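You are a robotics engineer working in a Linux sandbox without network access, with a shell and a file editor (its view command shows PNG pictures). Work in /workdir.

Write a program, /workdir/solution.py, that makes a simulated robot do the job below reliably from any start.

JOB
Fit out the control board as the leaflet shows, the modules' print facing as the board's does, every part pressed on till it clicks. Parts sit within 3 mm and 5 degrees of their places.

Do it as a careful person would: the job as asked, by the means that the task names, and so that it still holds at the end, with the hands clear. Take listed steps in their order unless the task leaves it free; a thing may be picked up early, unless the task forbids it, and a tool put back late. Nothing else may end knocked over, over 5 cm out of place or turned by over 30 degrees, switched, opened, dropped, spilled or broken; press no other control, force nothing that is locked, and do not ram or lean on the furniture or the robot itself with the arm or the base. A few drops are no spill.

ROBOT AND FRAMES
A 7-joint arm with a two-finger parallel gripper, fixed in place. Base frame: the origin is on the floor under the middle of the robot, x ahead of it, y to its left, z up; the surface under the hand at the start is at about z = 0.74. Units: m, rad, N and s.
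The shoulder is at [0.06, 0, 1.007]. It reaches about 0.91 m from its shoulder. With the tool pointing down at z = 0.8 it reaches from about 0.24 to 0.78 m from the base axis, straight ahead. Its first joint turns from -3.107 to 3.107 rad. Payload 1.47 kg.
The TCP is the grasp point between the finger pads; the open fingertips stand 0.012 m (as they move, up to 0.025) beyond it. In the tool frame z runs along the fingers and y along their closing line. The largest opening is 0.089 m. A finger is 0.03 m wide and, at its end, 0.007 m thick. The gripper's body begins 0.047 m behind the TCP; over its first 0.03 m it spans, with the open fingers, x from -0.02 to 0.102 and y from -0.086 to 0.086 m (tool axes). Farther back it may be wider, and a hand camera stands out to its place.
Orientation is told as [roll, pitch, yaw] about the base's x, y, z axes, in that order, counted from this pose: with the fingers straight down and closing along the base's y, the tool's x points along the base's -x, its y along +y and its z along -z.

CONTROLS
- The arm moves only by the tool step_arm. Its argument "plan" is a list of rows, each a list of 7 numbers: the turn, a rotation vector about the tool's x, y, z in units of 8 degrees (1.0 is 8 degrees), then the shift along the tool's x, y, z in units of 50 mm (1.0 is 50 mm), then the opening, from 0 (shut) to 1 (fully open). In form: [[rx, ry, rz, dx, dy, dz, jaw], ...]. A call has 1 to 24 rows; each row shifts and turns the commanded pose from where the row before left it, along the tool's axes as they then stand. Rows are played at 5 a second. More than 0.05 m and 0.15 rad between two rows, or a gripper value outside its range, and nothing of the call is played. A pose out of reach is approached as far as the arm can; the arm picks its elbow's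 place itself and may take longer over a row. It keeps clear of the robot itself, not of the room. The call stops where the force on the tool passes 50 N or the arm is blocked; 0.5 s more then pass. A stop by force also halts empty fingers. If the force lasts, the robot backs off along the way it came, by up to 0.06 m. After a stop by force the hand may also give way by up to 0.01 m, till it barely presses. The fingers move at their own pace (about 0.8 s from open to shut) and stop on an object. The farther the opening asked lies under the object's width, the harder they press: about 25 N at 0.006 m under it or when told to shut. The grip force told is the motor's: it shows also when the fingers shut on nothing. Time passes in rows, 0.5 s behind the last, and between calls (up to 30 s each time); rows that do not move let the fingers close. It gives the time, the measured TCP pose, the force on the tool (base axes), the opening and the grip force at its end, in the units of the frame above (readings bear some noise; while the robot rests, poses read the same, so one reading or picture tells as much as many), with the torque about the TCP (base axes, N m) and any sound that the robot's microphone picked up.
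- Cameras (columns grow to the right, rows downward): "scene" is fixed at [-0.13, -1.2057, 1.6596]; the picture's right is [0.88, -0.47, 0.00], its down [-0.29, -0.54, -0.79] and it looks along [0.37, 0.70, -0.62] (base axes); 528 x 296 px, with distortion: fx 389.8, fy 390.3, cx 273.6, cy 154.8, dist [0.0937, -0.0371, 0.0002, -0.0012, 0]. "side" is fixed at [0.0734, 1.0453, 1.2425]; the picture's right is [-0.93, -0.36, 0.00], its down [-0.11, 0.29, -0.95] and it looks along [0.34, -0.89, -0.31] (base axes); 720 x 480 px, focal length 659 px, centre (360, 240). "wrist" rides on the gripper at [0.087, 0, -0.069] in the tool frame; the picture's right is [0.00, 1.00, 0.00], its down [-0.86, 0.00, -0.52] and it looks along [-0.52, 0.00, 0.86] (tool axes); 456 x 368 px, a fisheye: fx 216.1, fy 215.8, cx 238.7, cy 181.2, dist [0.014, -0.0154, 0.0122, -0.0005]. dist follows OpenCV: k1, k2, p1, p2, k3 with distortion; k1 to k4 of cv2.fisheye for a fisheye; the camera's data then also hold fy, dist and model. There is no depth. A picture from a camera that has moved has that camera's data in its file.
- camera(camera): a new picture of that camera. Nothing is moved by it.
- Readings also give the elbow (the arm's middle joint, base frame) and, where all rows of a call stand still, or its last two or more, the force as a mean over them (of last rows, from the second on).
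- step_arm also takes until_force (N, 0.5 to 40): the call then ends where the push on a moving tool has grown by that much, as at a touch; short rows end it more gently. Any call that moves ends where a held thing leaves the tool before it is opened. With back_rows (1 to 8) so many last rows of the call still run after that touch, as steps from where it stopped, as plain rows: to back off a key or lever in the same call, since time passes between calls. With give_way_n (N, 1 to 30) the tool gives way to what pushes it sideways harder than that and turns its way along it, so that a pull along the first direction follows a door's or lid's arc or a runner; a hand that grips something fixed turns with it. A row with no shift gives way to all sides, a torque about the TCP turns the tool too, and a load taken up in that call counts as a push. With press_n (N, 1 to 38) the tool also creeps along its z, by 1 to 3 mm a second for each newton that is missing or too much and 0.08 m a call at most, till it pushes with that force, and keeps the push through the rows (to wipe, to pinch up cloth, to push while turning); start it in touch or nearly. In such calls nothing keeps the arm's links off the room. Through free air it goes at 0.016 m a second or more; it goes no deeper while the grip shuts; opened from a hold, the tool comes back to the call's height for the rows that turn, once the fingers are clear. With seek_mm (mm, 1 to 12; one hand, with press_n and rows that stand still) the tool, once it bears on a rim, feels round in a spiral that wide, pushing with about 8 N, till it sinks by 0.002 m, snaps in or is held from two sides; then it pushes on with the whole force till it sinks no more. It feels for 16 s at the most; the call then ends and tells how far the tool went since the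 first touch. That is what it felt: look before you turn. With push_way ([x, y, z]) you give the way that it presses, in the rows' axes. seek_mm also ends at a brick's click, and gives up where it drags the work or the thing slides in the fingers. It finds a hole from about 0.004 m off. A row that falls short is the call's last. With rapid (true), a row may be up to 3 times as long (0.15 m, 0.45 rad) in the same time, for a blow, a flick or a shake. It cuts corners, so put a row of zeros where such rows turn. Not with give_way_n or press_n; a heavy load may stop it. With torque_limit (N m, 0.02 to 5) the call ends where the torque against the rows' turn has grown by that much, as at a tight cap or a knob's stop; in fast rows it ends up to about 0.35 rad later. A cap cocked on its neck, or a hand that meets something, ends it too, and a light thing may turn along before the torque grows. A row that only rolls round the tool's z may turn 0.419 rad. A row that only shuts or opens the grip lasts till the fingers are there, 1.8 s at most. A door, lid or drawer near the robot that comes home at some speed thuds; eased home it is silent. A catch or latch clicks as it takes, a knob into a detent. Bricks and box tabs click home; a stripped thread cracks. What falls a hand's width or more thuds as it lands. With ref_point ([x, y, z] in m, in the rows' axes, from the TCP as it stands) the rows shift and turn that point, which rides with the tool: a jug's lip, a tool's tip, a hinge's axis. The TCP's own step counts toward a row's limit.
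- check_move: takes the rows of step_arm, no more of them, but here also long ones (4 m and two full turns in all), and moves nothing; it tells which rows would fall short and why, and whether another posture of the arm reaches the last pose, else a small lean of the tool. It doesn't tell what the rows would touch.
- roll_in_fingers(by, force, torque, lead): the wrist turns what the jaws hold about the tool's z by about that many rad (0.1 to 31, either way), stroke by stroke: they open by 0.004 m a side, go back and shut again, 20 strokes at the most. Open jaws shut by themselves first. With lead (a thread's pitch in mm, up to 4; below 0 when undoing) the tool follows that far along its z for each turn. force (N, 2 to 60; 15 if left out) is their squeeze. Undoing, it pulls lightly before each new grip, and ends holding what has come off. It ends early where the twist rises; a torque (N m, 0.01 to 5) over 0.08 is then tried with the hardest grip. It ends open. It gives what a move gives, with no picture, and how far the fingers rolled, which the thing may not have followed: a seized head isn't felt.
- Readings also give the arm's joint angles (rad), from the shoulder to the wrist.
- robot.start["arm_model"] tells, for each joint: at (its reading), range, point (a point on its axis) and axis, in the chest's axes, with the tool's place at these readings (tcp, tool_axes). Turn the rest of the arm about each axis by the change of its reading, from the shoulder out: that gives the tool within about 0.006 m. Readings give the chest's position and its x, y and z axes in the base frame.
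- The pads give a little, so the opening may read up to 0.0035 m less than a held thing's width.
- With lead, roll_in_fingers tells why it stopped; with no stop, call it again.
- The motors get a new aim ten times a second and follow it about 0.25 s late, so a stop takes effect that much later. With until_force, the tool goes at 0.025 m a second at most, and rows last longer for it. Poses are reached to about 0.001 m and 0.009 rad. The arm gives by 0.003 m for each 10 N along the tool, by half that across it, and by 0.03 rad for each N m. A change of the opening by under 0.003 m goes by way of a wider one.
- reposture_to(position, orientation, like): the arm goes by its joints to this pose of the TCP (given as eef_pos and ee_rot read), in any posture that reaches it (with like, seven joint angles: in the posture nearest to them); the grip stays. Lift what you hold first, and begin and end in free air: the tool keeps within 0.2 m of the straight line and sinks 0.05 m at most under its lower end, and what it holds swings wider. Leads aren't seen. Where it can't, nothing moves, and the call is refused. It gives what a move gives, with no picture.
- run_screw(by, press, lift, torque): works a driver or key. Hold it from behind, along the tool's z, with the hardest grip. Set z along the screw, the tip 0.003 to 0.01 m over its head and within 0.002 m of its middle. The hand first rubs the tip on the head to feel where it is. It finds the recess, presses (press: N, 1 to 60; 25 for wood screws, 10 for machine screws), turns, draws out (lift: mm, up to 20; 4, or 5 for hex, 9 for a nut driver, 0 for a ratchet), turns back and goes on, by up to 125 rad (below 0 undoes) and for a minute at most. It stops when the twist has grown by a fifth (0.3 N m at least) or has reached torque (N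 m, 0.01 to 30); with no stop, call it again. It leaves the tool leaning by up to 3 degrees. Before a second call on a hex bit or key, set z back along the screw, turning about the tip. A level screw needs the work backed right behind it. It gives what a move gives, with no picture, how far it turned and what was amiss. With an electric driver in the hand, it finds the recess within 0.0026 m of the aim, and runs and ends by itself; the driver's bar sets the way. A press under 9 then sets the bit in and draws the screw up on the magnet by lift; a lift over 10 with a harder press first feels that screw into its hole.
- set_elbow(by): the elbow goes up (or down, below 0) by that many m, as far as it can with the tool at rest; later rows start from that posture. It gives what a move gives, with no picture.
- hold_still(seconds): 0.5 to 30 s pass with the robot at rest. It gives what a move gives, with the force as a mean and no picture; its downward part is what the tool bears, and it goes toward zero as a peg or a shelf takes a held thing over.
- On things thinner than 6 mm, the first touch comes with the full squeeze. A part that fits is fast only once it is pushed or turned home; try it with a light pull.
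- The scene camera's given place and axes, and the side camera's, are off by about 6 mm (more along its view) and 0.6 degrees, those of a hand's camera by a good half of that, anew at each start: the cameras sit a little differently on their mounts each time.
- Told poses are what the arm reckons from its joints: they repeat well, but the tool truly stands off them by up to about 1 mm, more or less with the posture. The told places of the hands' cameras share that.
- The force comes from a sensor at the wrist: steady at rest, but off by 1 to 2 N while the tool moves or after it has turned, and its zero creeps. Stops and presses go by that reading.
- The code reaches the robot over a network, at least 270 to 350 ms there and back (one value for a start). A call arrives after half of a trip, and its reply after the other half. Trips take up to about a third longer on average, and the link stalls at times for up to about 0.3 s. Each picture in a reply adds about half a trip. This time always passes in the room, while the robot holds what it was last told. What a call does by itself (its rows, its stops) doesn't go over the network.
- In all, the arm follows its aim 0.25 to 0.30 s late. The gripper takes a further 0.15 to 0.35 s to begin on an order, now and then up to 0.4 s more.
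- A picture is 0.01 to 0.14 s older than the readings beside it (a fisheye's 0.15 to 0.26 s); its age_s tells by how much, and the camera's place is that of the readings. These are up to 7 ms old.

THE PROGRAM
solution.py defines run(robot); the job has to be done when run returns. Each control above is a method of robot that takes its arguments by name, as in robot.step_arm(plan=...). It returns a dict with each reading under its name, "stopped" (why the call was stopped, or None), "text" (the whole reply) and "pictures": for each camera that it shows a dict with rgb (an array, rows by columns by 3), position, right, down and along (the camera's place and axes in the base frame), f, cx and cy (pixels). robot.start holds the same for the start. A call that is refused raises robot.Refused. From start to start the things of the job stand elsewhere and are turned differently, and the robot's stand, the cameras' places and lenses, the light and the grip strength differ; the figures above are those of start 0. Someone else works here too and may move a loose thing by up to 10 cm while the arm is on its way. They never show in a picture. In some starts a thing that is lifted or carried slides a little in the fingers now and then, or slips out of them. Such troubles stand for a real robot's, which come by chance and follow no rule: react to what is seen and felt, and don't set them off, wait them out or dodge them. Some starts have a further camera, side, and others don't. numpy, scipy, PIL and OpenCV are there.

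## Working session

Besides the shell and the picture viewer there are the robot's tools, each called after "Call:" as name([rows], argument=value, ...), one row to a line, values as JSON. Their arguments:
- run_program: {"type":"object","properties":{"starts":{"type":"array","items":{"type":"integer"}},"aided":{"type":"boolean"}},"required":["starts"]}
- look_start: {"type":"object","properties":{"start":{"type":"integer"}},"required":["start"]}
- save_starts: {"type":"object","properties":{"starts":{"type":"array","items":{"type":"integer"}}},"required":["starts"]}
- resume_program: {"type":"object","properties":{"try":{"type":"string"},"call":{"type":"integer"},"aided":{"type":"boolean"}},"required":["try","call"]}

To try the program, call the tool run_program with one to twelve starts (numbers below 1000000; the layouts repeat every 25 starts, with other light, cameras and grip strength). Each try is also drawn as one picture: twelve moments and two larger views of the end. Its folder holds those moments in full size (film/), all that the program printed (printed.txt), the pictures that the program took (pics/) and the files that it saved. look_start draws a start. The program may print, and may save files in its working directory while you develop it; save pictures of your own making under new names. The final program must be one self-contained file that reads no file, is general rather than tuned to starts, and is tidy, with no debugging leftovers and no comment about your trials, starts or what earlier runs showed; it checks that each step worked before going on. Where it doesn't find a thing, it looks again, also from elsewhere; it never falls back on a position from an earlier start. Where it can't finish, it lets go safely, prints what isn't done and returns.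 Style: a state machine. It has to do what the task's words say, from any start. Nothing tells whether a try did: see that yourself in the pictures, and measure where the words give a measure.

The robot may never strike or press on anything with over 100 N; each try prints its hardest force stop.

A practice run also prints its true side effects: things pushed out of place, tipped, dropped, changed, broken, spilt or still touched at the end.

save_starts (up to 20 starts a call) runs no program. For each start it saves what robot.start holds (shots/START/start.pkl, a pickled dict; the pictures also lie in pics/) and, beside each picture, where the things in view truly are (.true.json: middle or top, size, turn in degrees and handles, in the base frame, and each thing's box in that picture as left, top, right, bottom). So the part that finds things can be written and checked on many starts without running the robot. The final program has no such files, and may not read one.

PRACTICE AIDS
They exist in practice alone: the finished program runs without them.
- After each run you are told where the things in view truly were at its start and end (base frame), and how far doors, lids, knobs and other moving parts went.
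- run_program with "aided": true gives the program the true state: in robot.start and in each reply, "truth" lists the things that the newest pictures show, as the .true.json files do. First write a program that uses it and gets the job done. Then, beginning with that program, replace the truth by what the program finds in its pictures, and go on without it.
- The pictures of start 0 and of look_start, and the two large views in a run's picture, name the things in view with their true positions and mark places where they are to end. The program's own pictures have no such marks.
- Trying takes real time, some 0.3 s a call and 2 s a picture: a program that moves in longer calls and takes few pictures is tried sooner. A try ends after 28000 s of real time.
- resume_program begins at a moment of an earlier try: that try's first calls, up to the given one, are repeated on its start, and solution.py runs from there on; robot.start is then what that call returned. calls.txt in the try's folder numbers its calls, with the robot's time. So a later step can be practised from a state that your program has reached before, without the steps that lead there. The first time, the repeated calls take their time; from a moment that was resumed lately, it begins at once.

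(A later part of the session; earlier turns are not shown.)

Call:
run_program(starts=[25,105,107,109,111,112,113,115,116,122], aided=true)

```text
start 25: the program ran to its end; ended at 1321 s after 550 calls; force stops 0; side effects: none; picture: runs/019_start25/film.png
truly, at the start (base frame, m): circuit breaker middle [0.639, -0.307, 0.775], turned -122.0 degrees; power supply middle [0.446, -0.469, 0.776], turned 97.0 degrees; logic controller middle [0.331, -0.526, 0.771], turned 148.0 degrees; input module middle [0.429, -0.543, 0.769], turned 165.0 degrees; output module middle [0.598, -0.486, 0.769], turned 2.0 degrees; terminal block middle [0.333, 0.246, 0.762], turned 33.0 degrees; terminal block middle [0.358, -0.733, 0.762], turned 8.0 degrees; terminal block middle [0.281, -0.29, 0.762], turned 54.0 degrees; fuse base middle [0.417, 0.217, 0.756], turned -23.0 degrees; relay base middle [0.281, -0.113, 0.754], turned -47.0 degrees; relay base middle [0.515, 0.287, 0.754], turned 163.0 degrees; button board middle [0.299, -0.213, 0.76], turned 7.0 degrees; terminal plug middle [0.746, 0.137, 0.752], turned 173.0 degrees; terminal plug middle [0.642, -0.205, 0.752], turned -86.0 degrees; memory module middle [0.496, 0.117, 0.755], turned 135.0 degrees; relay middle [0.708, 0.072, 0.76], turned 154.0 degrees
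truly, at the end (base frame, m): circuit breaker middle [0.506, -0.147, 0.789], turned -90.0 degrees; power supply middle [0.506, -0.196, 0.79], turned -90.0 degrees; logic controller middle [0.506, -0.262, 0.785], turned -90.0 degrees; input module middle [0.506, -0.32, 0.783], turned -90.0 degrees; output module middle [0.506, -0.358, 0.783], turned -90.0 degrees; terminal block middle [0.394, -0.133, 0.776], turned -90.0 degrees; terminal block middle [0.394, -0.159, 0.776], turned -91.0 degrees; terminal block middle [0.394, -0.185, 0.776], turned -90.0 degrees; fuse base middle [0.394, -0.212, 0.77], turned -90.0 degrees; relay base middle [0.394, -0.247, 0.768], turned -90.0 degrees; relay base middle [0.394, -0.287, 0.768], turned -90.0 degrees; button board middle [0.394, -0.344, 0.774], turned -90.0 degrees; terminal plug middle [0.506, -0.362, 0.817], turned 90.0 degrees; terminal plug middle [0.506, -0.324, 0.817], turned -90.0 degrees; memory module middle [0.506, -0.285, 0.824], turned -89.0 degrees; relay middle [0.394, -0.246, 0.795], turned -90.0 degrees
mounted 18 clock 1320.6 real 1661 {'SURVEY': 1, 'APPROACH': 25, 'SEARCH': 6, 'SET_DOWN': 4}

start 105: the program ran to its end; ended at 1046 s after 447 calls; force stops 0; side effects: none; picture: runs/019_start105/film.png
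truly, at the start (base frame, m): circuit breaker middle [0.631, -0.288, 0.775], turned -70.0 degrees; power supply middle [0.496, -0.713, 0.776], turned 128.0 degrees; logic controller middle [0.3, -0.39, 0.771], turned 108.0 degrees; input module middle [0.559, -0.634, 0.769], turned 121.0 degrees; output module middle [0.524, -0.565, 0.769], turned 89.0 degrees; terminal block middle [0.408, 0.184, 0.762], turned 125.0 degrees; terminal block middle [0.414, -0.758, 0.762], turned -43.0 degrees; terminal block middle [0.469, 0.035, 0.762], turned 112.0 degrees; fuse base middle [0.292, 0.152, 0.756], turned -109.0 degrees; relay base middle [0.653, 0.029, 0.754], turned -96.0 degrees; relay base middle [0.381, -0.023, 0.754], turned 107.0 degrees; button board middle [0.315, -0.605, 0.76], turned -47.0 degrees; terminal plug middle [0.493, -0.029, 0.752], turned 93.0 degrees; terminal plug middle [0.316, -0.077, 0.752], turned -103.0 degrees; memory module middle [0.465, 0.217, 0.755], turned -180.0 degrees; relay middle [0.317, -0.025, 0.76], turned -92.0 degrees
truly, at the end (base frame, m): circuit breaker middle [0.506, -0.197, 0.789], turned -90.0 degrees; power supply middle [0.506, -0.246, 0.79], turned -90.0 degrees; logic controller middle [0.506, -0.312, 0.785], turned -90.0 degrees; input module middle [0.506, -0.37, 0.783], turned -90.0 degrees; output module middle [0.506, -0.408, 0.783], turned -90.0 degrees; terminal block middle [0.394, -0.183, 0.776], turned -90.0 degrees; terminal block middle [0.394, -0.209, 0.776], turned -90.0 degrees; terminal block middle [0.394, -0.235, 0.776], turned -90.0 degrees; fuse base middle [0.394, -0.262, 0.77], turned -90.0 degrees; relay base middle [0.394, -0.297, 0.768], turned -90.0 degrees; relay base middle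 [0.394, -0.337, 0.768], turned -90.0 degrees; button board middle [0.394, -0.394, 0.774], turned -90.0 degrees; terminal plug middle [0.506, -0.374, 0.817], turned 90.0 degrees; terminal plug middle [0.506, -0.412, 0.817], turned -90.0 degrees; memory module middle [0.506, -0.335, 0.824], turned -91.0 degrees; relay middle [0.394, -0.297, 0.795], turned -90.0 degrees
mounted 18 clock 1045.4 real 1225 {'SURVEY': 1, 'APPROACH': 24, 'SET_DOWN': 6}

start 107: the program ran to its end; ended at 1029 s after 441 calls; force stops 0; side effects: none; picture: runs/019_start107/film.png
truly, at the start (base frame, m): circuit breaker middle [0.487, 0.452, 0.775], turned 120.0 degrees; power supply middle [0.626, 0.067, 0.776], turned 130.0 degrees; logic controller middle [0.798, 0.153, 0.771], turned 131.0 degrees; input module middle [0.442, 0.048, 0.769], turned 131.0 degrees; output module middle [0.701, 0.039, 0.769], turned 53.0 degrees; terminal block middle [0.098, 0.523, 0.762], turned -62.0 degrees; terminal block middle [0.714, -0.159, 0.762], turned -125.0 degrees; terminal block middle [0.168, 0.428, 0.762], turned -129.0 degrees; fuse base middle [0.428, 0.652, 0.756], turned -80.0 degrees; relay base middle [0.204, 0.369, 0.754], turned 151.0 degrees; relay base middle [0.193, 0.285, 0.754], turned 32.0 degrees; button board middle [0.549, -0.056, 0.76], turned -33.0 degrees; terminal plug middle [0.395, 0.701, 0.752], turned 2.0 degrees; terminal plug middle [0.332, 0.182, 0.752], turned -79.0 degrees; memory module middle [0.146, 0.515, 0.755], turned 124.0 degrees; relay middle [0.136, 0.709, 0.76], turned 168.0 degrees
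truly, at the end (base frame, m): circuit breaker middle [0.425, 0.361, 0.789], turned -45.0 degrees; power supply middle [0.46, 0.326, 0.79], turned -45.0 degrees; logic controller middle [0.507, 0.279, 0.785], turned -45.0 degrees; input module middle [0.548, 0.238, 0.783], turned -45.0 degrees; output module middle [0.575, 0.211, 0.783], turned -45.0 degrees; terminal block middle [0.337, 0.291, 0.776], turned -45.0 degrees; terminal block middle [0.355, 0.272, 0.776], turned -45.0 degrees; terminal block middle [0.374, 0.254, 0.776], turned -44.0 degrees; fuse base middle [0.393, 0.235, 0.77], turned -45.0 degrees; relay base middle [0.417, 0.211, 0.768], turned -45.0 degrees; relay base middle [0.446, 0.182, 0.768], turned -45.0 degrees; button board middle [0.486, 0.142, 0.774], turned -45.0 degrees; terminal plug middle [0.552, 0.236, 0.817], turned 135.0 degrees; terminal plug middle [0.578, 0.209, 0.817], turned -45.0 degrees; memory module middle [0.524, 0.263, 0.824], turned 134.0 degrees; relay middle [0.418, 0.211, 0.795], turned 135.0 degrees
mounted 18 clock 1028.5 real 1236 {'SURVEY': 1, 'APPROACH': 23, 'SET_DOWN': 4, 'SEARCH': 1}

start 109: the program ran to its end; ended at 962 s after 421 calls; force stops 0; side effects: none; picture: runs/019_start109/film.png
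truly, at the start (base frame, m): circuit breaker middle [0.338, 0.087, 0.775], turned 123.0 degrees; power supply middle [0.542, -0.22, 0.776], turned 119.0 degrees; logic controller middle [0.417, -0.339, 0.771], turned 17.0 degrees; input module middle [0.633, -0.309, 0.769], turned 177.0 degrees; output module middle [0.669, -0.48, 0.769], turned 174.0 degrees; terminal block middle [0.498, 0.303, 0.762], turned -44.0 degrees; terminal block middle [0.451, -0.452, 0.762], turned -59.0 degrees; terminal block middle [0.406, 0.314, 0.762], turned -72.0 degrees; fuse base middle [0.404, 0.412, 0.756], turned 89.0 degrees; relay base middle [0.74, 0.403, 0.754], turned -178.0 degrees; relay base middle [0.438, 0.204, 0.754], turned 98.0 degrees; button board middle [0.388, -0.255, 0.76], turned -91.0 degrees; terminal plug middle [0.335, 0.164, 0.752], turned 105.0 degrees; terminal plug middle [0.663, 0.066, 0.752], turned -16.0 degrees; memory module middle [0.672, 0.139, 0.755], turned -140.0 degrees; relay middle [0.67, 0.282, 0.76], turned 28.0 degrees
truly, at the end (base frame, m): circuit breaker middle [0.556, 0.104, 0.789], turned -90.0 degrees; power supply middle [0.556, 0.055, 0.79], turned -90.0 degrees; logic controller middle [0.556, -0.012, 0.785], turned -90.0 degrees; input module middle [0.556, -0.069, 0.783], turned -90.0 degrees; output module middle [0.556, -0.107, 0.783], turned -90.0 degrees; terminal block middle [0.444, 0.117, 0.776], turned -90.0 degrees; terminal block middle [0.444, 0.091, 0.776], turned -90.0 degrees; terminal block middle [0.444, 0.065, 0.776], turned -90.0 degrees; fuse base middle [0.444, 0.038, 0.77], turned -91.0 degrees; relay base middle [0.444, 0.003, 0.768], turned -90.0 degrees; relay base middle [0.444, -0.036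, 0.768], turned -90.0 degrees; button board middle [0.444, -0.093, 0.774], turned -90.0 degrees; terminal plug middle [0.557, -0.111, 0.817], turned 90.0 degrees; terminal plug middle [0.557, -0.073, 0.817], turned -90.0 degrees; memory module middle [0.556, -0.035, 0.824], turned -90.0 degrees; relay middle [0.444, -0.036, 0.795], turned -90.0 degrees
mounted 18 clock 961.8 real 1142 {'SURVEY': 1, 'APPROACH': 22, 'SET_DOWN': 3, 'SEARCH': 1}

start 111: the program ran to its end; ended at 970 s after 422 calls; force stops 0; side effects: none; picture: runs/019_start111/film.png
truly, at the start (base frame, m): circuit breaker middle [0.369, 0.358, 0.775], turned 150.0 degrees; power supply middle [0.408, 0.123, 0.776], turned -16.0 degrees; logic controller middle [0.775, -0.063, 0.771], turned -93.0 degrees; input module middle [0.549, 0.003, 0.769], turned 63.0 degrees; output module middle [0.756, 0.082, 0.769], turned -47.0 degrees; terminal block middle [0.274, 0.437, 0.762], turned -32.0 degrees; terminal block middle [0.721, 0.146, 0.762], turned -25.0 degrees; terminal block middle [0.304, 0.247, 0.762], turned -90.0 degrees; fuse base middle [0.179, 0.366, 0.756], turned -66.0 degrees; relay base middle [0.285, 0.331, 0.754], turned -151.0 degrees; relay base middle [0.122, 0.472, 0.754], turned -50.0 degrees; button board middle [0.905, -0.024, 0.76], turned -106.0 degrees; terminal plug middle [0.323, 0.48, 0.752], turned 111.0 degrees; terminal plug middle [0.617, 0.419, 0.752], turned -5.0 degrees; memory module middle [0.404, 0.589, 0.755], turned 21.0 degrees; relay middle [0.413, 0.421, 0.76], turned -98.0 degrees
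truly, at the end (base frame, m): circuit breaker middle [0.497, 0.36, 0.789], turned -45.0 degrees; power supply middle [0.531, 0.326, 0.79], turned -45.0 degrees; logic controller middle [0.578, 0.279, 0.785], turned -45.0 degrees; input module middle [0.619, 0.238, 0.783], turned -45.0 degrees; output module middle [0.646, 0.211, 0.783], turned -45.0 degrees; terminal block middle [0.408, 0.291, 0.776], turned -45.0 degrees; terminal block middle [0.426, 0.273, 0.776], turned -45.0 degrees; terminal block middle [0.445, 0.254, 0.776], turned -45.0 degrees; fuse base middle [0.464, 0.235, 0.77], turned -45.0 degrees; relay base middle [0.488, 0.21, 0.768], turned -45.0 degrees; relay base middle [0.516, 0.182, 0.768], turned -45.0 degrees; button board middle [0.557, 0.142, 0.774], turned -45.0 degrees; terminal plug middle [0.622, 0.235, 0.817], turned -45.0 degrees; terminal plug middle [0.649, 0.208, 0.817], turned -45.0 degrees; memory module middle [0.595, 0.263, 0.824], turned -45.0 degrees; relay middle [0.517, 0.183, 0.795], turned -45.0 degrees
mounted 18 clock 970.2 real 1128 {'SURVEY': 1, 'APPROACH': 22, 'SEARCH': 1, 'SET_DOWN': 3}

start 112: the program ran to its end; ended at 865 s after 381 calls; force stops 0; side effects: none; picture: runs/019_start112/film.png
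truly, at the start (base frame, m): circuit breaker middle [0.683, -0.065, 0.775], turned 50.0 degrees; power supply middle [0.384, -0.215, 0.776], turned -71.0 degrees; logic controller middle [0.512, -0.292, 0.771], turned -80.0 degrees; input module middle [0.425, -0.366, 0.769], turned 140.0 degrees; output module middle [0.615, -0.309, 0.769], turned -178.0 degrees; terminal block middle [0.399, 0.43, 0.762], turned -140.0 degrees; terminal block middle [0.371, -0.051, 0.762], turned -8.0 degrees; terminal block middle [0.483, 0.216, 0.762], turned -164.0 degrees; fuse base middle [0.644, 0.099, 0.756], turned -24.0 degrees; relay base middle [0.421, 0.369, 0.754], turned 94.0 degrees; relay base middle [0.354, 0.136, 0.754], turned 11.0 degrees; button board middle [0.521, -0.44, 0.76], turned -141.0 degrees; terminal plug middle [0.357, 0.278, 0.752], turned 164.0 degrees; terminal plug middle [0.501, 0.325, 0.752], turned 137.0 degrees; memory module middle [0.367, 0.349, 0.755], turned 63.0 degrees; relay middle [0.799, 0.399, 0.76], turned 37.0 degrees
truly, at the end (base frame, m): circuit breaker middle [0.556, 0.104, 0.789], turned -90.0 degrees; power supply middle [0.556, 0.055, 0.79], turned -90.0 degrees; logic controller middle [0.556, -0.012, 0.785], turned -90.0 degrees; input module middle [0.556, -0.069, 0.783], turned -90.0 degrees; output module middle [0.556, -0.107, 0.783], turned -90.0 degrees; terminal block middle [0.444, 0.117, 0.776], turned -90.0 degrees; terminal block middle [0.444, 0.091, 0.776], turned -90.0 degrees; terminal block middle [0.444, 0.065, 0.776], turned -90.0 degrees; fuse base middle [0.444, 0.038, 0.77], turned -90.0 degrees; relay base middle [0.444, 0.004, 0.768], turned -90.0 degrees; relay base middle [0.444,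 -0.036, 0.768], turned -90.0 degrees; button board middle [0.444, -0.093, 0.774], turned -90.0 degrees; terminal plug middle [0.556, -0.112, 0.817], turned -91.0 degrees; terminal plug middle [0.557, -0.073, 0.817], turned 90.0 degrees; memory module middle [0.557, -0.035, 0.824], turned -90.0 degrees; relay middle [0.445, -0.036, 0.795], turned 90.0 degrees
mounted 18 clock 865.3 real 1055 {'SURVEY': 1, 'APPROACH': 20, 'SET_DOWN': 2}

start 113: the program ran to its end; ended at 1309 s after 567 calls; force stops 0; side effects: none; picture: runs/019_start113/film.png
truly, at the start (base frame, m): circuit breaker middle [0.369, 0.262, 0.775], turned -9.0 degrees; power supply middle [0.848, -0.012, 0.776], turned 17.0 degrees; logic controller middle [0.539, -0.046, 0.771], turned -59.0 degrees; input module middle [0.664, -0.115, 0.769], turned 152.0 degrees; output module middle [0.796, 0.069, 0.769], turned -178.0 degrees; terminal block middle [0.253, 0.468, 0.762], turned -18.0 degrees; terminal block middle [0.664, -0.025, 0.762], turned -33.0 degrees; terminal block middle [0.234, 0.384, 0.762], turned -120.0 degrees; fuse base middle [0.344, 0.389, 0.756], turned -149.0 degrees; relay base middle [0.263, 0.286, 0.754], turned -84.0 degrees; relay base middle [0.544, 0.534, 0.754], turned -162.0 degrees; button board middle [0.782, -0.124, 0.76], turned -47.0 degrees; terminal plug middle [0.601, 0.299, 0.747], turned 41.0 degrees; terminal plug middle [0.435, 0.331, 0.752], turned -102.0 degrees; memory module middle [0.21, 0.312, 0.755], turned 162.0 degrees; relay middle [0.576, 0.399, 0.76], turned 100.0 degrees
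truly, at the end (base frame, m): circuit breaker middle [0.532, 0.254, 0.789], turned -45.0 degrees; power supply middle [0.567, 0.22, 0.79], turned -45.0 degrees; logic controller middle [0.613, 0.173, 0.785], turned -45.0 degrees; input module middle [0.655, 0.132, 0.783], turned -45.0 degrees; output module middle [0.681, 0.105, 0.783], turned -45.0 degrees; terminal block middle [0.443, 0.185, 0.776], turned -45.0 degrees; terminal block middle [0.461, 0.167, 0.776], turned -45.0 degrees; terminal block middle [0.48, 0.148, 0.776], turned -45.0 degrees; fuse base middle [0.499, 0.129, 0.77], turned -45.0 degrees; relay base middle [0.523, 0.105, 0.768], turned -45.0 degrees; relay base middle [0.552, 0.076, 0.768], turned -45.0 degrees; button board middle [0.592, 0.036, 0.774], turned -45.0 degrees; terminal plug middle [0.685, 0.102, 0.817], turned -45.0 degrees; terminal plug middle [0.658, 0.129, 0.817], turned -45.0 degrees; memory module middle [0.629, 0.158, 0.824], turned -45.0 degrees; relay middle [0.551, 0.077, 0.795], turned 135.0 degrees
mounted 18 clock 1309.0 real 1566 {'SURVEY': 1, 'APPROACH': 27, 'SET_DOWN': 8, 'SEARCH': 5}

start 115: the program ran to its end; ended at 930 s after 401 calls; force stops 0; side effects: none; picture: runs/019_start115/film.png
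truly, at the start (base frame, m): circuit breaker middle [0.479, 0.349, 0.775], turned 134.0 degrees; power supply middle [0.557, -0.601, 0.776], turned 179.0 degrees; logic controller middle [0.456, -0.486, 0.771], turned -131.0 degrees; input module middle [0.484, -0.32, 0.769], turned -73.0 degrees; output module middle [0.547, -0.423, 0.769], turned 159.0 degrees; terminal block middle [0.356, 0.099, 0.762], turned -111.0 degrees; terminal block middle [0.641, -0.49, 0.762], turned 122.0 degrees; terminal block middle [0.459, 0.27, 0.762], turned 32.0 degrees; fuse base middle [0.693, 0.228, 0.756], turned 77.0 degrees; relay base middle [0.657, 0.137, 0.754], turned -1.0 degrees; relay base middle [0.334, 0.301, 0.754], turned 45.0 degrees; button board middle [0.339, -0.253, 0.76], turned -108.0 degrees; terminal plug middle [0.483, 0.15, 0.752], turned 29.0 degrees; terminal plug middle [0.725, 0.289, 0.752], turned -51.0 degrees; memory module middle [0.538, 0.399, 0.755], turned 10.0 degrees; relay middle [0.54, 0.461, 0.76], turned -60.0 degrees
truly, at the end (base frame, m): circuit breaker middle [0.556, 0.004, 0.789], turned -90.0 degrees; power supply middle [0.556, -0.045, 0.79], turned -90.0 degrees; logic controller middle [0.556, -0.112, 0.785], turned -90.0 degrees; input module middle [0.556, -0.17, 0.783], turned -90.0 degrees; output module middle [0.556, -0.208, 0.783], turned -90.0 degrees; terminal block middle [0.444, 0.017, 0.776], turned -90.0 degrees; terminal block middle [0.444, -0.009, 0.776], turned -90.0 degrees; terminal block middle [0.444, -0.035, 0.776], turned -90.0 degrees; fuse base middle [0.444, -0.062, 0.77], turned -90.0 degrees; relay base middle [0.444, -0.097, 0.768], turned -90.0 degrees; relay base middle [0.444, -0.137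, 0.768], turned -90.0 degrees; button board middle [0.444, -0.194, 0.774], turned -90.0 degrees; terminal plug middle [0.556, -0.174, 0.817], turned 90.0 degrees; terminal plug middle [0.556, -0.212, 0.817], turned -89.0 degrees; memory module middle [0.557, -0.135, 0.824], turned 90.0 degrees; relay middle [0.444, -0.097, 0.795], turned -90.0 degrees
mounted 18 clock 929.6 real 1124 {'SURVEY': 1, 'APPROACH': 21, 'SET_DOWN': 3}

start 116: the program ran to its end; ended at 917 s after 401 calls; force stops 0; side effects: none; picture: runs/019_start116/film.png
truly, at the start (base frame, m): circuit breaker middle [0.476, 0.639, 0.775], turned -111.0 degrees; power supply middle [0.315, -0.041, 0.776], turned -176.0 degrees; logic controller middle [0.48, -0.091, 0.771], turned 179.0 degrees; input module middle [0.595, -0.186, 0.769], turned -140.0 degrees; output module middle [0.702, -0.177, 0.769], turned -55.0 degrees; terminal block middle [0.286, 0.387, 0.762], turned -120.0 degrees; terminal block middle [0.485, -0.23, 0.762], turned -139.0 degrees; terminal block middle [0.292, 0.485, 0.762], turned -104.0 degrees; fuse base middle [0.412, 0.329, 0.756], turned 87.0 degrees; relay base middle [0.456, 0.417, 0.754], turned -161.0 degrees; relay base middle [0.379, 0.486, 0.754], turned 70.0 degrees; button board middle [0.395, -0.168, 0.76], turned -92.0 degrees; terminal plug middle [0.51, 0.418, 0.752], turned -157.0 degrees; terminal plug middle [0.591, 0.309, 0.752], turned -2.0 degrees; memory module middle [0.6, 0.232, 0.755], turned -99.0 degrees; relay middle [0.617, 0.397, 0.76], turned -19.0 degrees
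truly, at the end (base frame, m): circuit breaker middle [0.506, 0.255, 0.789], turned -90.0 degrees; power supply middle [0.506, 0.205, 0.79], turned -90.0 degrees; logic controller middle [0.506, 0.139, 0.785], turned -90.0 degrees; input module middle [0.506, 0.081, 0.783], turned -90.0 degrees; output module middle [0.506, 0.043, 0.783], turned -90.0 degrees; terminal block middle [0.394, 0.267, 0.776], turned -91.0 degrees; terminal block middle [0.394, 0.241, 0.776], turned -91.0 degrees; terminal block middle [0.394, 0.215, 0.776], turned -90.0 degrees; fuse base middle [0.394, 0.188, 0.77], turned -90.0 degrees; relay base middle [0.394, 0.155, 0.768], turned -90.0 degrees; relay base middle [0.394, 0.114, 0.768], turned -90.0 degrees; button board middle [0.394, 0.057, 0.774], turned -90.0 degrees; terminal plug middle [0.507, 0.039, 0.817], turned -90.0 degrees; terminal plug middle [0.507, 0.077, 0.817], turned 90.0 degrees; memory module middle [0.507, 0.116, 0.824], turned -90.0 degrees; relay middle [0.395, 0.155, 0.795], turned 90.0 degrees
mounted 18 clock 916.9 real 1097 {'SURVEY': 1, 'APPROACH': 21, 'SET_DOWN': 2, 'SEARCH': 1}

start 122: the program ran to its end; ended at 1182 s after 493 calls; force stops 0; side effects: none; picture: runs/019_start122/film.png
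truly, at the start (base frame, m): circuit breaker middle [0.192, 0.396, 0.775], turned 107.0 degrees; power supply middle [0.749, 0.137, 0.776], turned -50.0 degrees; logic controller middle [0.773, -0.207, 0.771], turned 143.0 degrees; input module middle [0.851, -0.126, 0.769], turned 117.0 degrees; output module middle [0.55, -0.024, 0.769], turned 155.0 degrees; terminal block middle [0.358, 0.146, 0.762], turned -82.0 degrees; terminal block middle [0.833, 0.018, 0.762], turned 86.0 degrees; terminal block middle [0.397, 0.074, 0.762], turned -130.0 degrees; fuse base middle [0.268, 0.34, 0.756], turned -87.0 degrees; relay base middle [0.101, 0.425, 0.754], turned -137.0 degrees; relay base middle [0.346, 0.393, 0.754], turned -86.0 degrees; button board middle [0.691, -0.022, 0.76], turned 116.0 degrees; terminal plug middle [0.173, 0.494, 0.752], turned -6.0 degrees; terminal plug middle [0.29, 0.174, 0.752], turned -68.0 degrees; memory module middle [0.256, 0.45, 0.755], turned -15.0 degrees; relay middle [0.441, 0.591, 0.76], turned 17.0 degrees
truly, at the end (base frame, m): circuit breaker middle [0.461, 0.325, 0.789], turned -45.0 degrees; power supply middle [0.496, 0.291, 0.79], turned -45.0 degrees; logic controller middle [0.543, 0.244, 0.785], turned -45.0 degrees; input module middle [0.583, 0.203, 0.783], turned -45.0 degrees; output module middle [0.611, 0.176, 0.783], turned -45.0 degrees; terminal block middle [0.373, 0.255, 0.776], turned -45.0 degrees; terminal block middle [0.391, 0.237, 0.776], turned -45.0 degrees; terminal block middle [0.409, 0.219, 0.776], turned -45.0 degrees; fuse base middle [0.428, 0.2, 0.77], turned -45.0 degrees; relay base middle [0.453, 0.175, 0.768], turned -45.0 degrees; relay base middle [0.481, 0.147, 0.768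], turned -45.0 degrees; button board middle [0.522, 0.106, 0.775], turned -45.0 degrees; terminal plug middle [0.586, 0.201, 0.817], turned 135.0 degrees; terminal plug middle [0.614, 0.173, 0.817], turned -45.0 degrees; memory module middle [0.56, 0.228, 0.824], turned -46.0 degrees; relay middle [0.482, 0.147, 0.795], turned -45.0 degrees
mounted 18 clock 1182.3 real 1372 {'SURVEY': 1, 'APPROACH': 25, 'SET_DOWN': 4, 'SEARCH': 3}
```

```bash
cd /workdir; wc -l src/*.py; cat dev/build.sh; cat dev/debug.py; cd dev; ./D '019*' | head -80
```

```text
  249 src/a_geom.py
  173 src/b_view.py
   79 src/c_shape.py
   71 src/d_parts.py
  117 src/e_fit.py
  282 src/f_find.py
  282 src/g_room.py
   74 src/h_arm.py
  421 src/i_job.py
 1748 total
#!/bin/bash
# build.sh [final | extra python lines]
cd /workdir; cat src/*.py > solution.py
if [ "$1" != final ]; then cat dev/debug.py >> solution.py; echo "$1" >> solution.py; fi
python -c "import solution" && wc -l solution.py; rm -rf __pycache__


import pickle, time, traceback, sys
np.set_printoptions(suppress=True, precision=1, linewidth=200)
LOG=[]; CALLS=[]; SNAP={}; ECHO=False; STOP_AFTER=18; LIMIT=2400; DROP=0; HARD=1; ASSIST=False
def log(*a):
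    s=' '.join(str(x) for x in a); LOG.append(s)
    if ECHO: print(s,flush=True)
def six_(T): return np.r_[T[:3,3]/MM,rotvec(T)/DEG]
class Spy:
    def __init__(s,r): s.r=r; s.start=r.start; s.Refused=r.Refused; s.truth=None; s.clock=0; CALLS.append(('start',{},r.start))
    def __getattr__(s,n):
        def f(**k):
            try: o=getattr(s.r,n)(**k)
            except s.Refused as e: CALLS.append((n,k,str(e))); log('   REFUSED',n,e); raise
            CALLS.append((n,k,o)); s.clock=o.get('clock',s.clock)
            if o.get('truth'): s.truth=o['truth']
            ex={a:b for a,b in k.items() if a not in('plan','position','orientation','like','camera','push_way')}
            if o.get('stopped') or o.get('heard') or 'press_n' in k or k.get('until_force',6)<6:
                j=s.job; h=''
                if j.held is not None and j.target is not None:
                    T=pose(o["eef_pos"], Rotation.from_euler("xyz", o["ee_rot"]).as_matrix() @ TOOL_DOWN); h=six_(inv(j.target)@T@j.held)
                log('    #%d'%(len(CALLS)-1),n,ex,'off',h,'F',o['force'],'w',o['width'],'heard',o.get('heard'),(o['stopped'] or '').replace('the force on the tool changed by as much as was asked; the commanded pose now lies on the row\'s line, as far along as the tool got','touch')[:230])
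            return o
        return f
NAMES={'terminal':'terminal block','relay base':'relay base','plug':'terminal plug','relay K':'relay'}
def tname(it): return next((v for k,v in NAMES.items() if k in it.name),it.name)
def true_of(j,item,frame):
    if not j.robot.truth: return ''
    c=apply(frame,item.shape.middle); t=min(j.robot.truth,key=lambda t:np.linalg.norm(c-t.get('centre',9)))
    d=(np.array(t['centre'])-c)
    return '' if np.linalg.norm(d)>.02 else 'TRUE d%s yaw%.0f tilt%s'%(d@frame[:3,:3]/MM,wrap(t['yaw']*DEG-azimuth(frame[:3,0]))/DEG,t['tilt'])
_in_hand=Finder.in_hand
def in_hand_(self,*a):
    r=_in_hand(self,*a); Finder.last=r.score; return r
Finder.in_hand=in_hand_
_any=Finder.anywhere
def any_(self,shape,floor,*a):
    r=_any(self,shape,floor,*a); log('    anywhere',next(i.name for i in KIT if i.shape is shape),'%.2f'%r.score,'' if r.frame is None else (r.frame[:3,3]/MM,'up',r.frame[2,:3])); return r
Finder.anywhere=any_
_notch=notched
def notched(v,sh,f,side):
    r=_notch(v,sh,f,side); log('    #%d notch side %d %s dist %.2f'%(len(CALLS)-1,side,r,np.linalg.norm(v.eye-f[:3,3]))); return r
_fit=fit
def fit(*a,**k):
    r=_fit(*a,**k); fit.found=r[1]; return r
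class Dbg(Job):
    def follow_part(s,*a):
        it=s.move.item; f=s.room.loose[it]; look=s.arm.look; V=[]
        s.arm.look=lambda:(V.append(look()),V[-1])[1]
        r=Job.follow_part(s,*a); del s.arm.look; g=s.room.loose.get(it,f)
        log('    #%d part'%(len(CALLS)-1),r,'%.2f'%s.finder(V,it).rate(it.shape,g)[0],six_(inv(f)@g),true_of(s,it,g)); return r
    def follow_hold(s,*a):
        h=s.held; v=Job.follow_hold(s,*a)
        if v is None: log('    hold GONE',s.arm.width)
        else: log('    #%d hold %.2f'%(len(CALLS)-1,Finder.last),six_(inv(h)@s.held),true_of(s,s.move.item,v.tool@s.held))
        return v
    def follow_seat(s,v):
        r=Job.follow_seat(s,v); log('      seat %.2f'%fit.found,six_(inv(s.room.seat(s.move.item))@s.target)[[0,1,2,5]],'part',six_(inv(s.target)@s.arm.tool@s.held)); return r
    def travel(s,g):
        n=len(CALLS); r=Job.travel(s,g)
        if not r or len(CALLS)-n>2: log('    travel',r,len(CALLS)-n,None if g is None else g[:3,3]/MM)
        return r
    def align(s):
        rng=s.__dict__.setdefault('rng',np.random.default_rng(int(abs(s.room.board[0,3]*1e7))))
        hard=s.move.item.shape in (BREAKER,SUPPLY,LOGIC,BUTTONS)
        if DROP and s.again((s.move.item,'testdrop'),HARD if hard else 1) and rng.random()<(1 if hard and HARD>1 else DROP):
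            if rng.random()<.45:
                s.arm.feel(s.aim(rng.uniform(.012,max(.02,s.height())))); log('    TESTDROP seat'); s.arm.grip(s.move.width+.008); return s.dropped()
            T=s.arm.tool; p=apply(s.room.board,[rng.uniform(-.15,.15),rng.uniform(-.03,.1),0]); G=pose(np.r_[p[:2],T[2,3]+.005],rot(rng.normal(size=3)*[.1,.1,.4])@T[:3,:3])
            if s.travel(within_reach(G)):
                log('    TESTDROP'); s.arm.grip(s.move.width+.02); return s.dropped()
        return Job.align(s)
    def search(s):
        it=s.missing()[0]; n=len(CALLS); r=Job.search(s)
        if not ASSIST or len(CALLS)==n: return r
        P=[c[2] for c in CALLS[n:] if c[0]=='camera']; known=[apply(f,o.shape.middle) for o,f in s.room.loose.items() if o!=it]+[apply(s.room.seat(o),o.shape.middle) for o in s.room.mounted]
        tr=[t for p in P for t in p.get('truth') or [] if t['name']==tname(it) and np.linalg.norm(np.array(known)-t['centre'],axis=1).min()>.008]
        if not tr: log('    NOTRUTH'); return r
        t=tr[-1]; c=np.array(t['centre']); f=s.room.loose.get(it)
        if f is not None and np.linalg.norm(apply(f,it.shape.middle)-c)<.005 and abs(np.arccos(np.clip(f[2,2],-1,1))/DEG-t['tilt'])<12: return r
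        fd=s.finder([View(p['pictures']['wrist'],s.arm.width,s.arm.correction) for p in P],it).about(c+.01*EZ,5); a=t['tilt']*DEG
        fr=[it.shape.resting(np.array([np.sin(a)*np.cos(b),np.sin(a)*np.sin(b),np.cos(a)]),c,y) for b in np.arange(0,180,30 if 10<t['tilt']<170 else 180)*DEG for y in np.arange(0,360,15)*DEG]
        fr=[shifted(g,c-apply(g,it.shape.middle)) for g in fr]; b=best_of(fd.settle(it.shape,g) for g in fd.search(it.shape,fr,ball(.002,.002),keep=8))
        log('    ASSIST',it.name,t['centre'],t['tilt'],'%.2f'%b.score,(apply(b.frame,it.shape.middle)-c)/MM); s.room.loose[it]=b.frame; s.hints.pop(it,None); return r
    def lose(s,item,near): log('    LOSE',item.name,near/MM); Job.lose(s,item,near)
    def snap(s):
        n=lambda k:k.name if isinstance(k,Item) else tuple(map(n,k)) if type(k) is tuple else k
        return copy.deepcopy(dict(board=s.room.board,strip=s.room.strip,leaflet=s.room.leaflet,loose={n(k):v for k,v in s.room.loose.items()},mounted=[n(k) for k in s.room.mounted],C=s.arm.correction,held=s.held,target=s.target,move=None if s.move is None else tuple(s.move._replace(item=s.move.item.name)),pal=None if s.palette is None else (PAINTS['plate']/s.palette.gain,s.palette.bench/s.palette.gain)))
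    def run(s):
        state=State.FIND_BOARD; s.count=Counter()
        while state is not State.DONE:
            t=time.process_time(); s.count[state.name]+=1; SNAP[len(CALLS)-1]=s.snap()
            if state.name not in('CHOOSE','GRASP','LIFT','CARRY','ALIGN','PRESS','RELEASE'):
                m=s.move; x=''
                if state.name=='APPROACH': x='%s %s w%.0f o%.0f lean%.0f at %s'%(m.item.name,'MOUNT' if m.target is not None else 'REGRIP t%d'%tumbles(s.room.loose[m.item]),m.width/MM,m.opening/MM,np.arcsin(m.tool[2,0])/DEG,m.tool[:3,3]/MM)
                log('#%d %.0fs'%(len(CALLS)-1,s.robot.clock),state.name,x)
            prev=state; state=getattr(s,state.name.lower())()
            if prev.name=='SURVEY': log('    board',six_(s.room.board),'C',six_(s.arm.correction),'missing',[i.name for i in s.missing()],'cpu %.0f'%(time.process_time()-t))
            if prev.name=='GRASP': log('    grasp w',s.arm.width,CALLS[-1][2]['grasp_force'],state.name)
            if state is State.CHOOSE and (len(s.room.mounted)>=STOP_AFTER<18 or s.robot.clock>LIMIT): break
def run(robot):
    spy=Spy(robot); j=spy.job=Dbg(spy); t=time.time()
    try: j.run()
    except Exception: log(traceback.format_exc()); print(traceback.format_exc()[-300:])
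    finally:
        if not ECHO:
            open('log.txt','w').write('\n'.join(LOG)+'\n'); pickle.dump((CALLS,SNAP),open('calls.pkl','wb'))
        print('mounted',len(j.room.mounted),'clock',spy.clock,'real %.0f'%(time.time()-t),{k:v for k,v in j.count.items() if k in('SURVEY','SEARCH','SET_DOWN','RETRY','APPROACH','PUSH')})
== 019_start105

== 019_start107
fuse base: 191t0 pf .85 216M OK
== 019_start109
relay K1: 327t0 pf .00 .73 350t0 364M OK
== 019_start111
logic controller: 65t0 pf .84 87t0 101M OK
== 019_start112

== 019_start113
output plug: 316t1 input.74 347t1 input.84 378M OK
relay K2: 433M SLIP tf relay.24 relay.68 462t1 relay.74 492t1 relay.76 525M OK
== 019_start115

== 019_start116
blue terminal: 163M SLIP tf tf .00 .71 191M OK
== 019_start122
blue terminal: 167t0 SLIP tf .00 .76 194t0 SLIP .80 219t0 235M OK
relay K2: 420M tf relay.73 439M OK
== 019_start25
output module: 97t0 SLIP tf .00 .51 .77 142t1 SLIP tf .00 .62 170t1 .84 201t1 pf .00 .87 223t1 .83 254M OK
```

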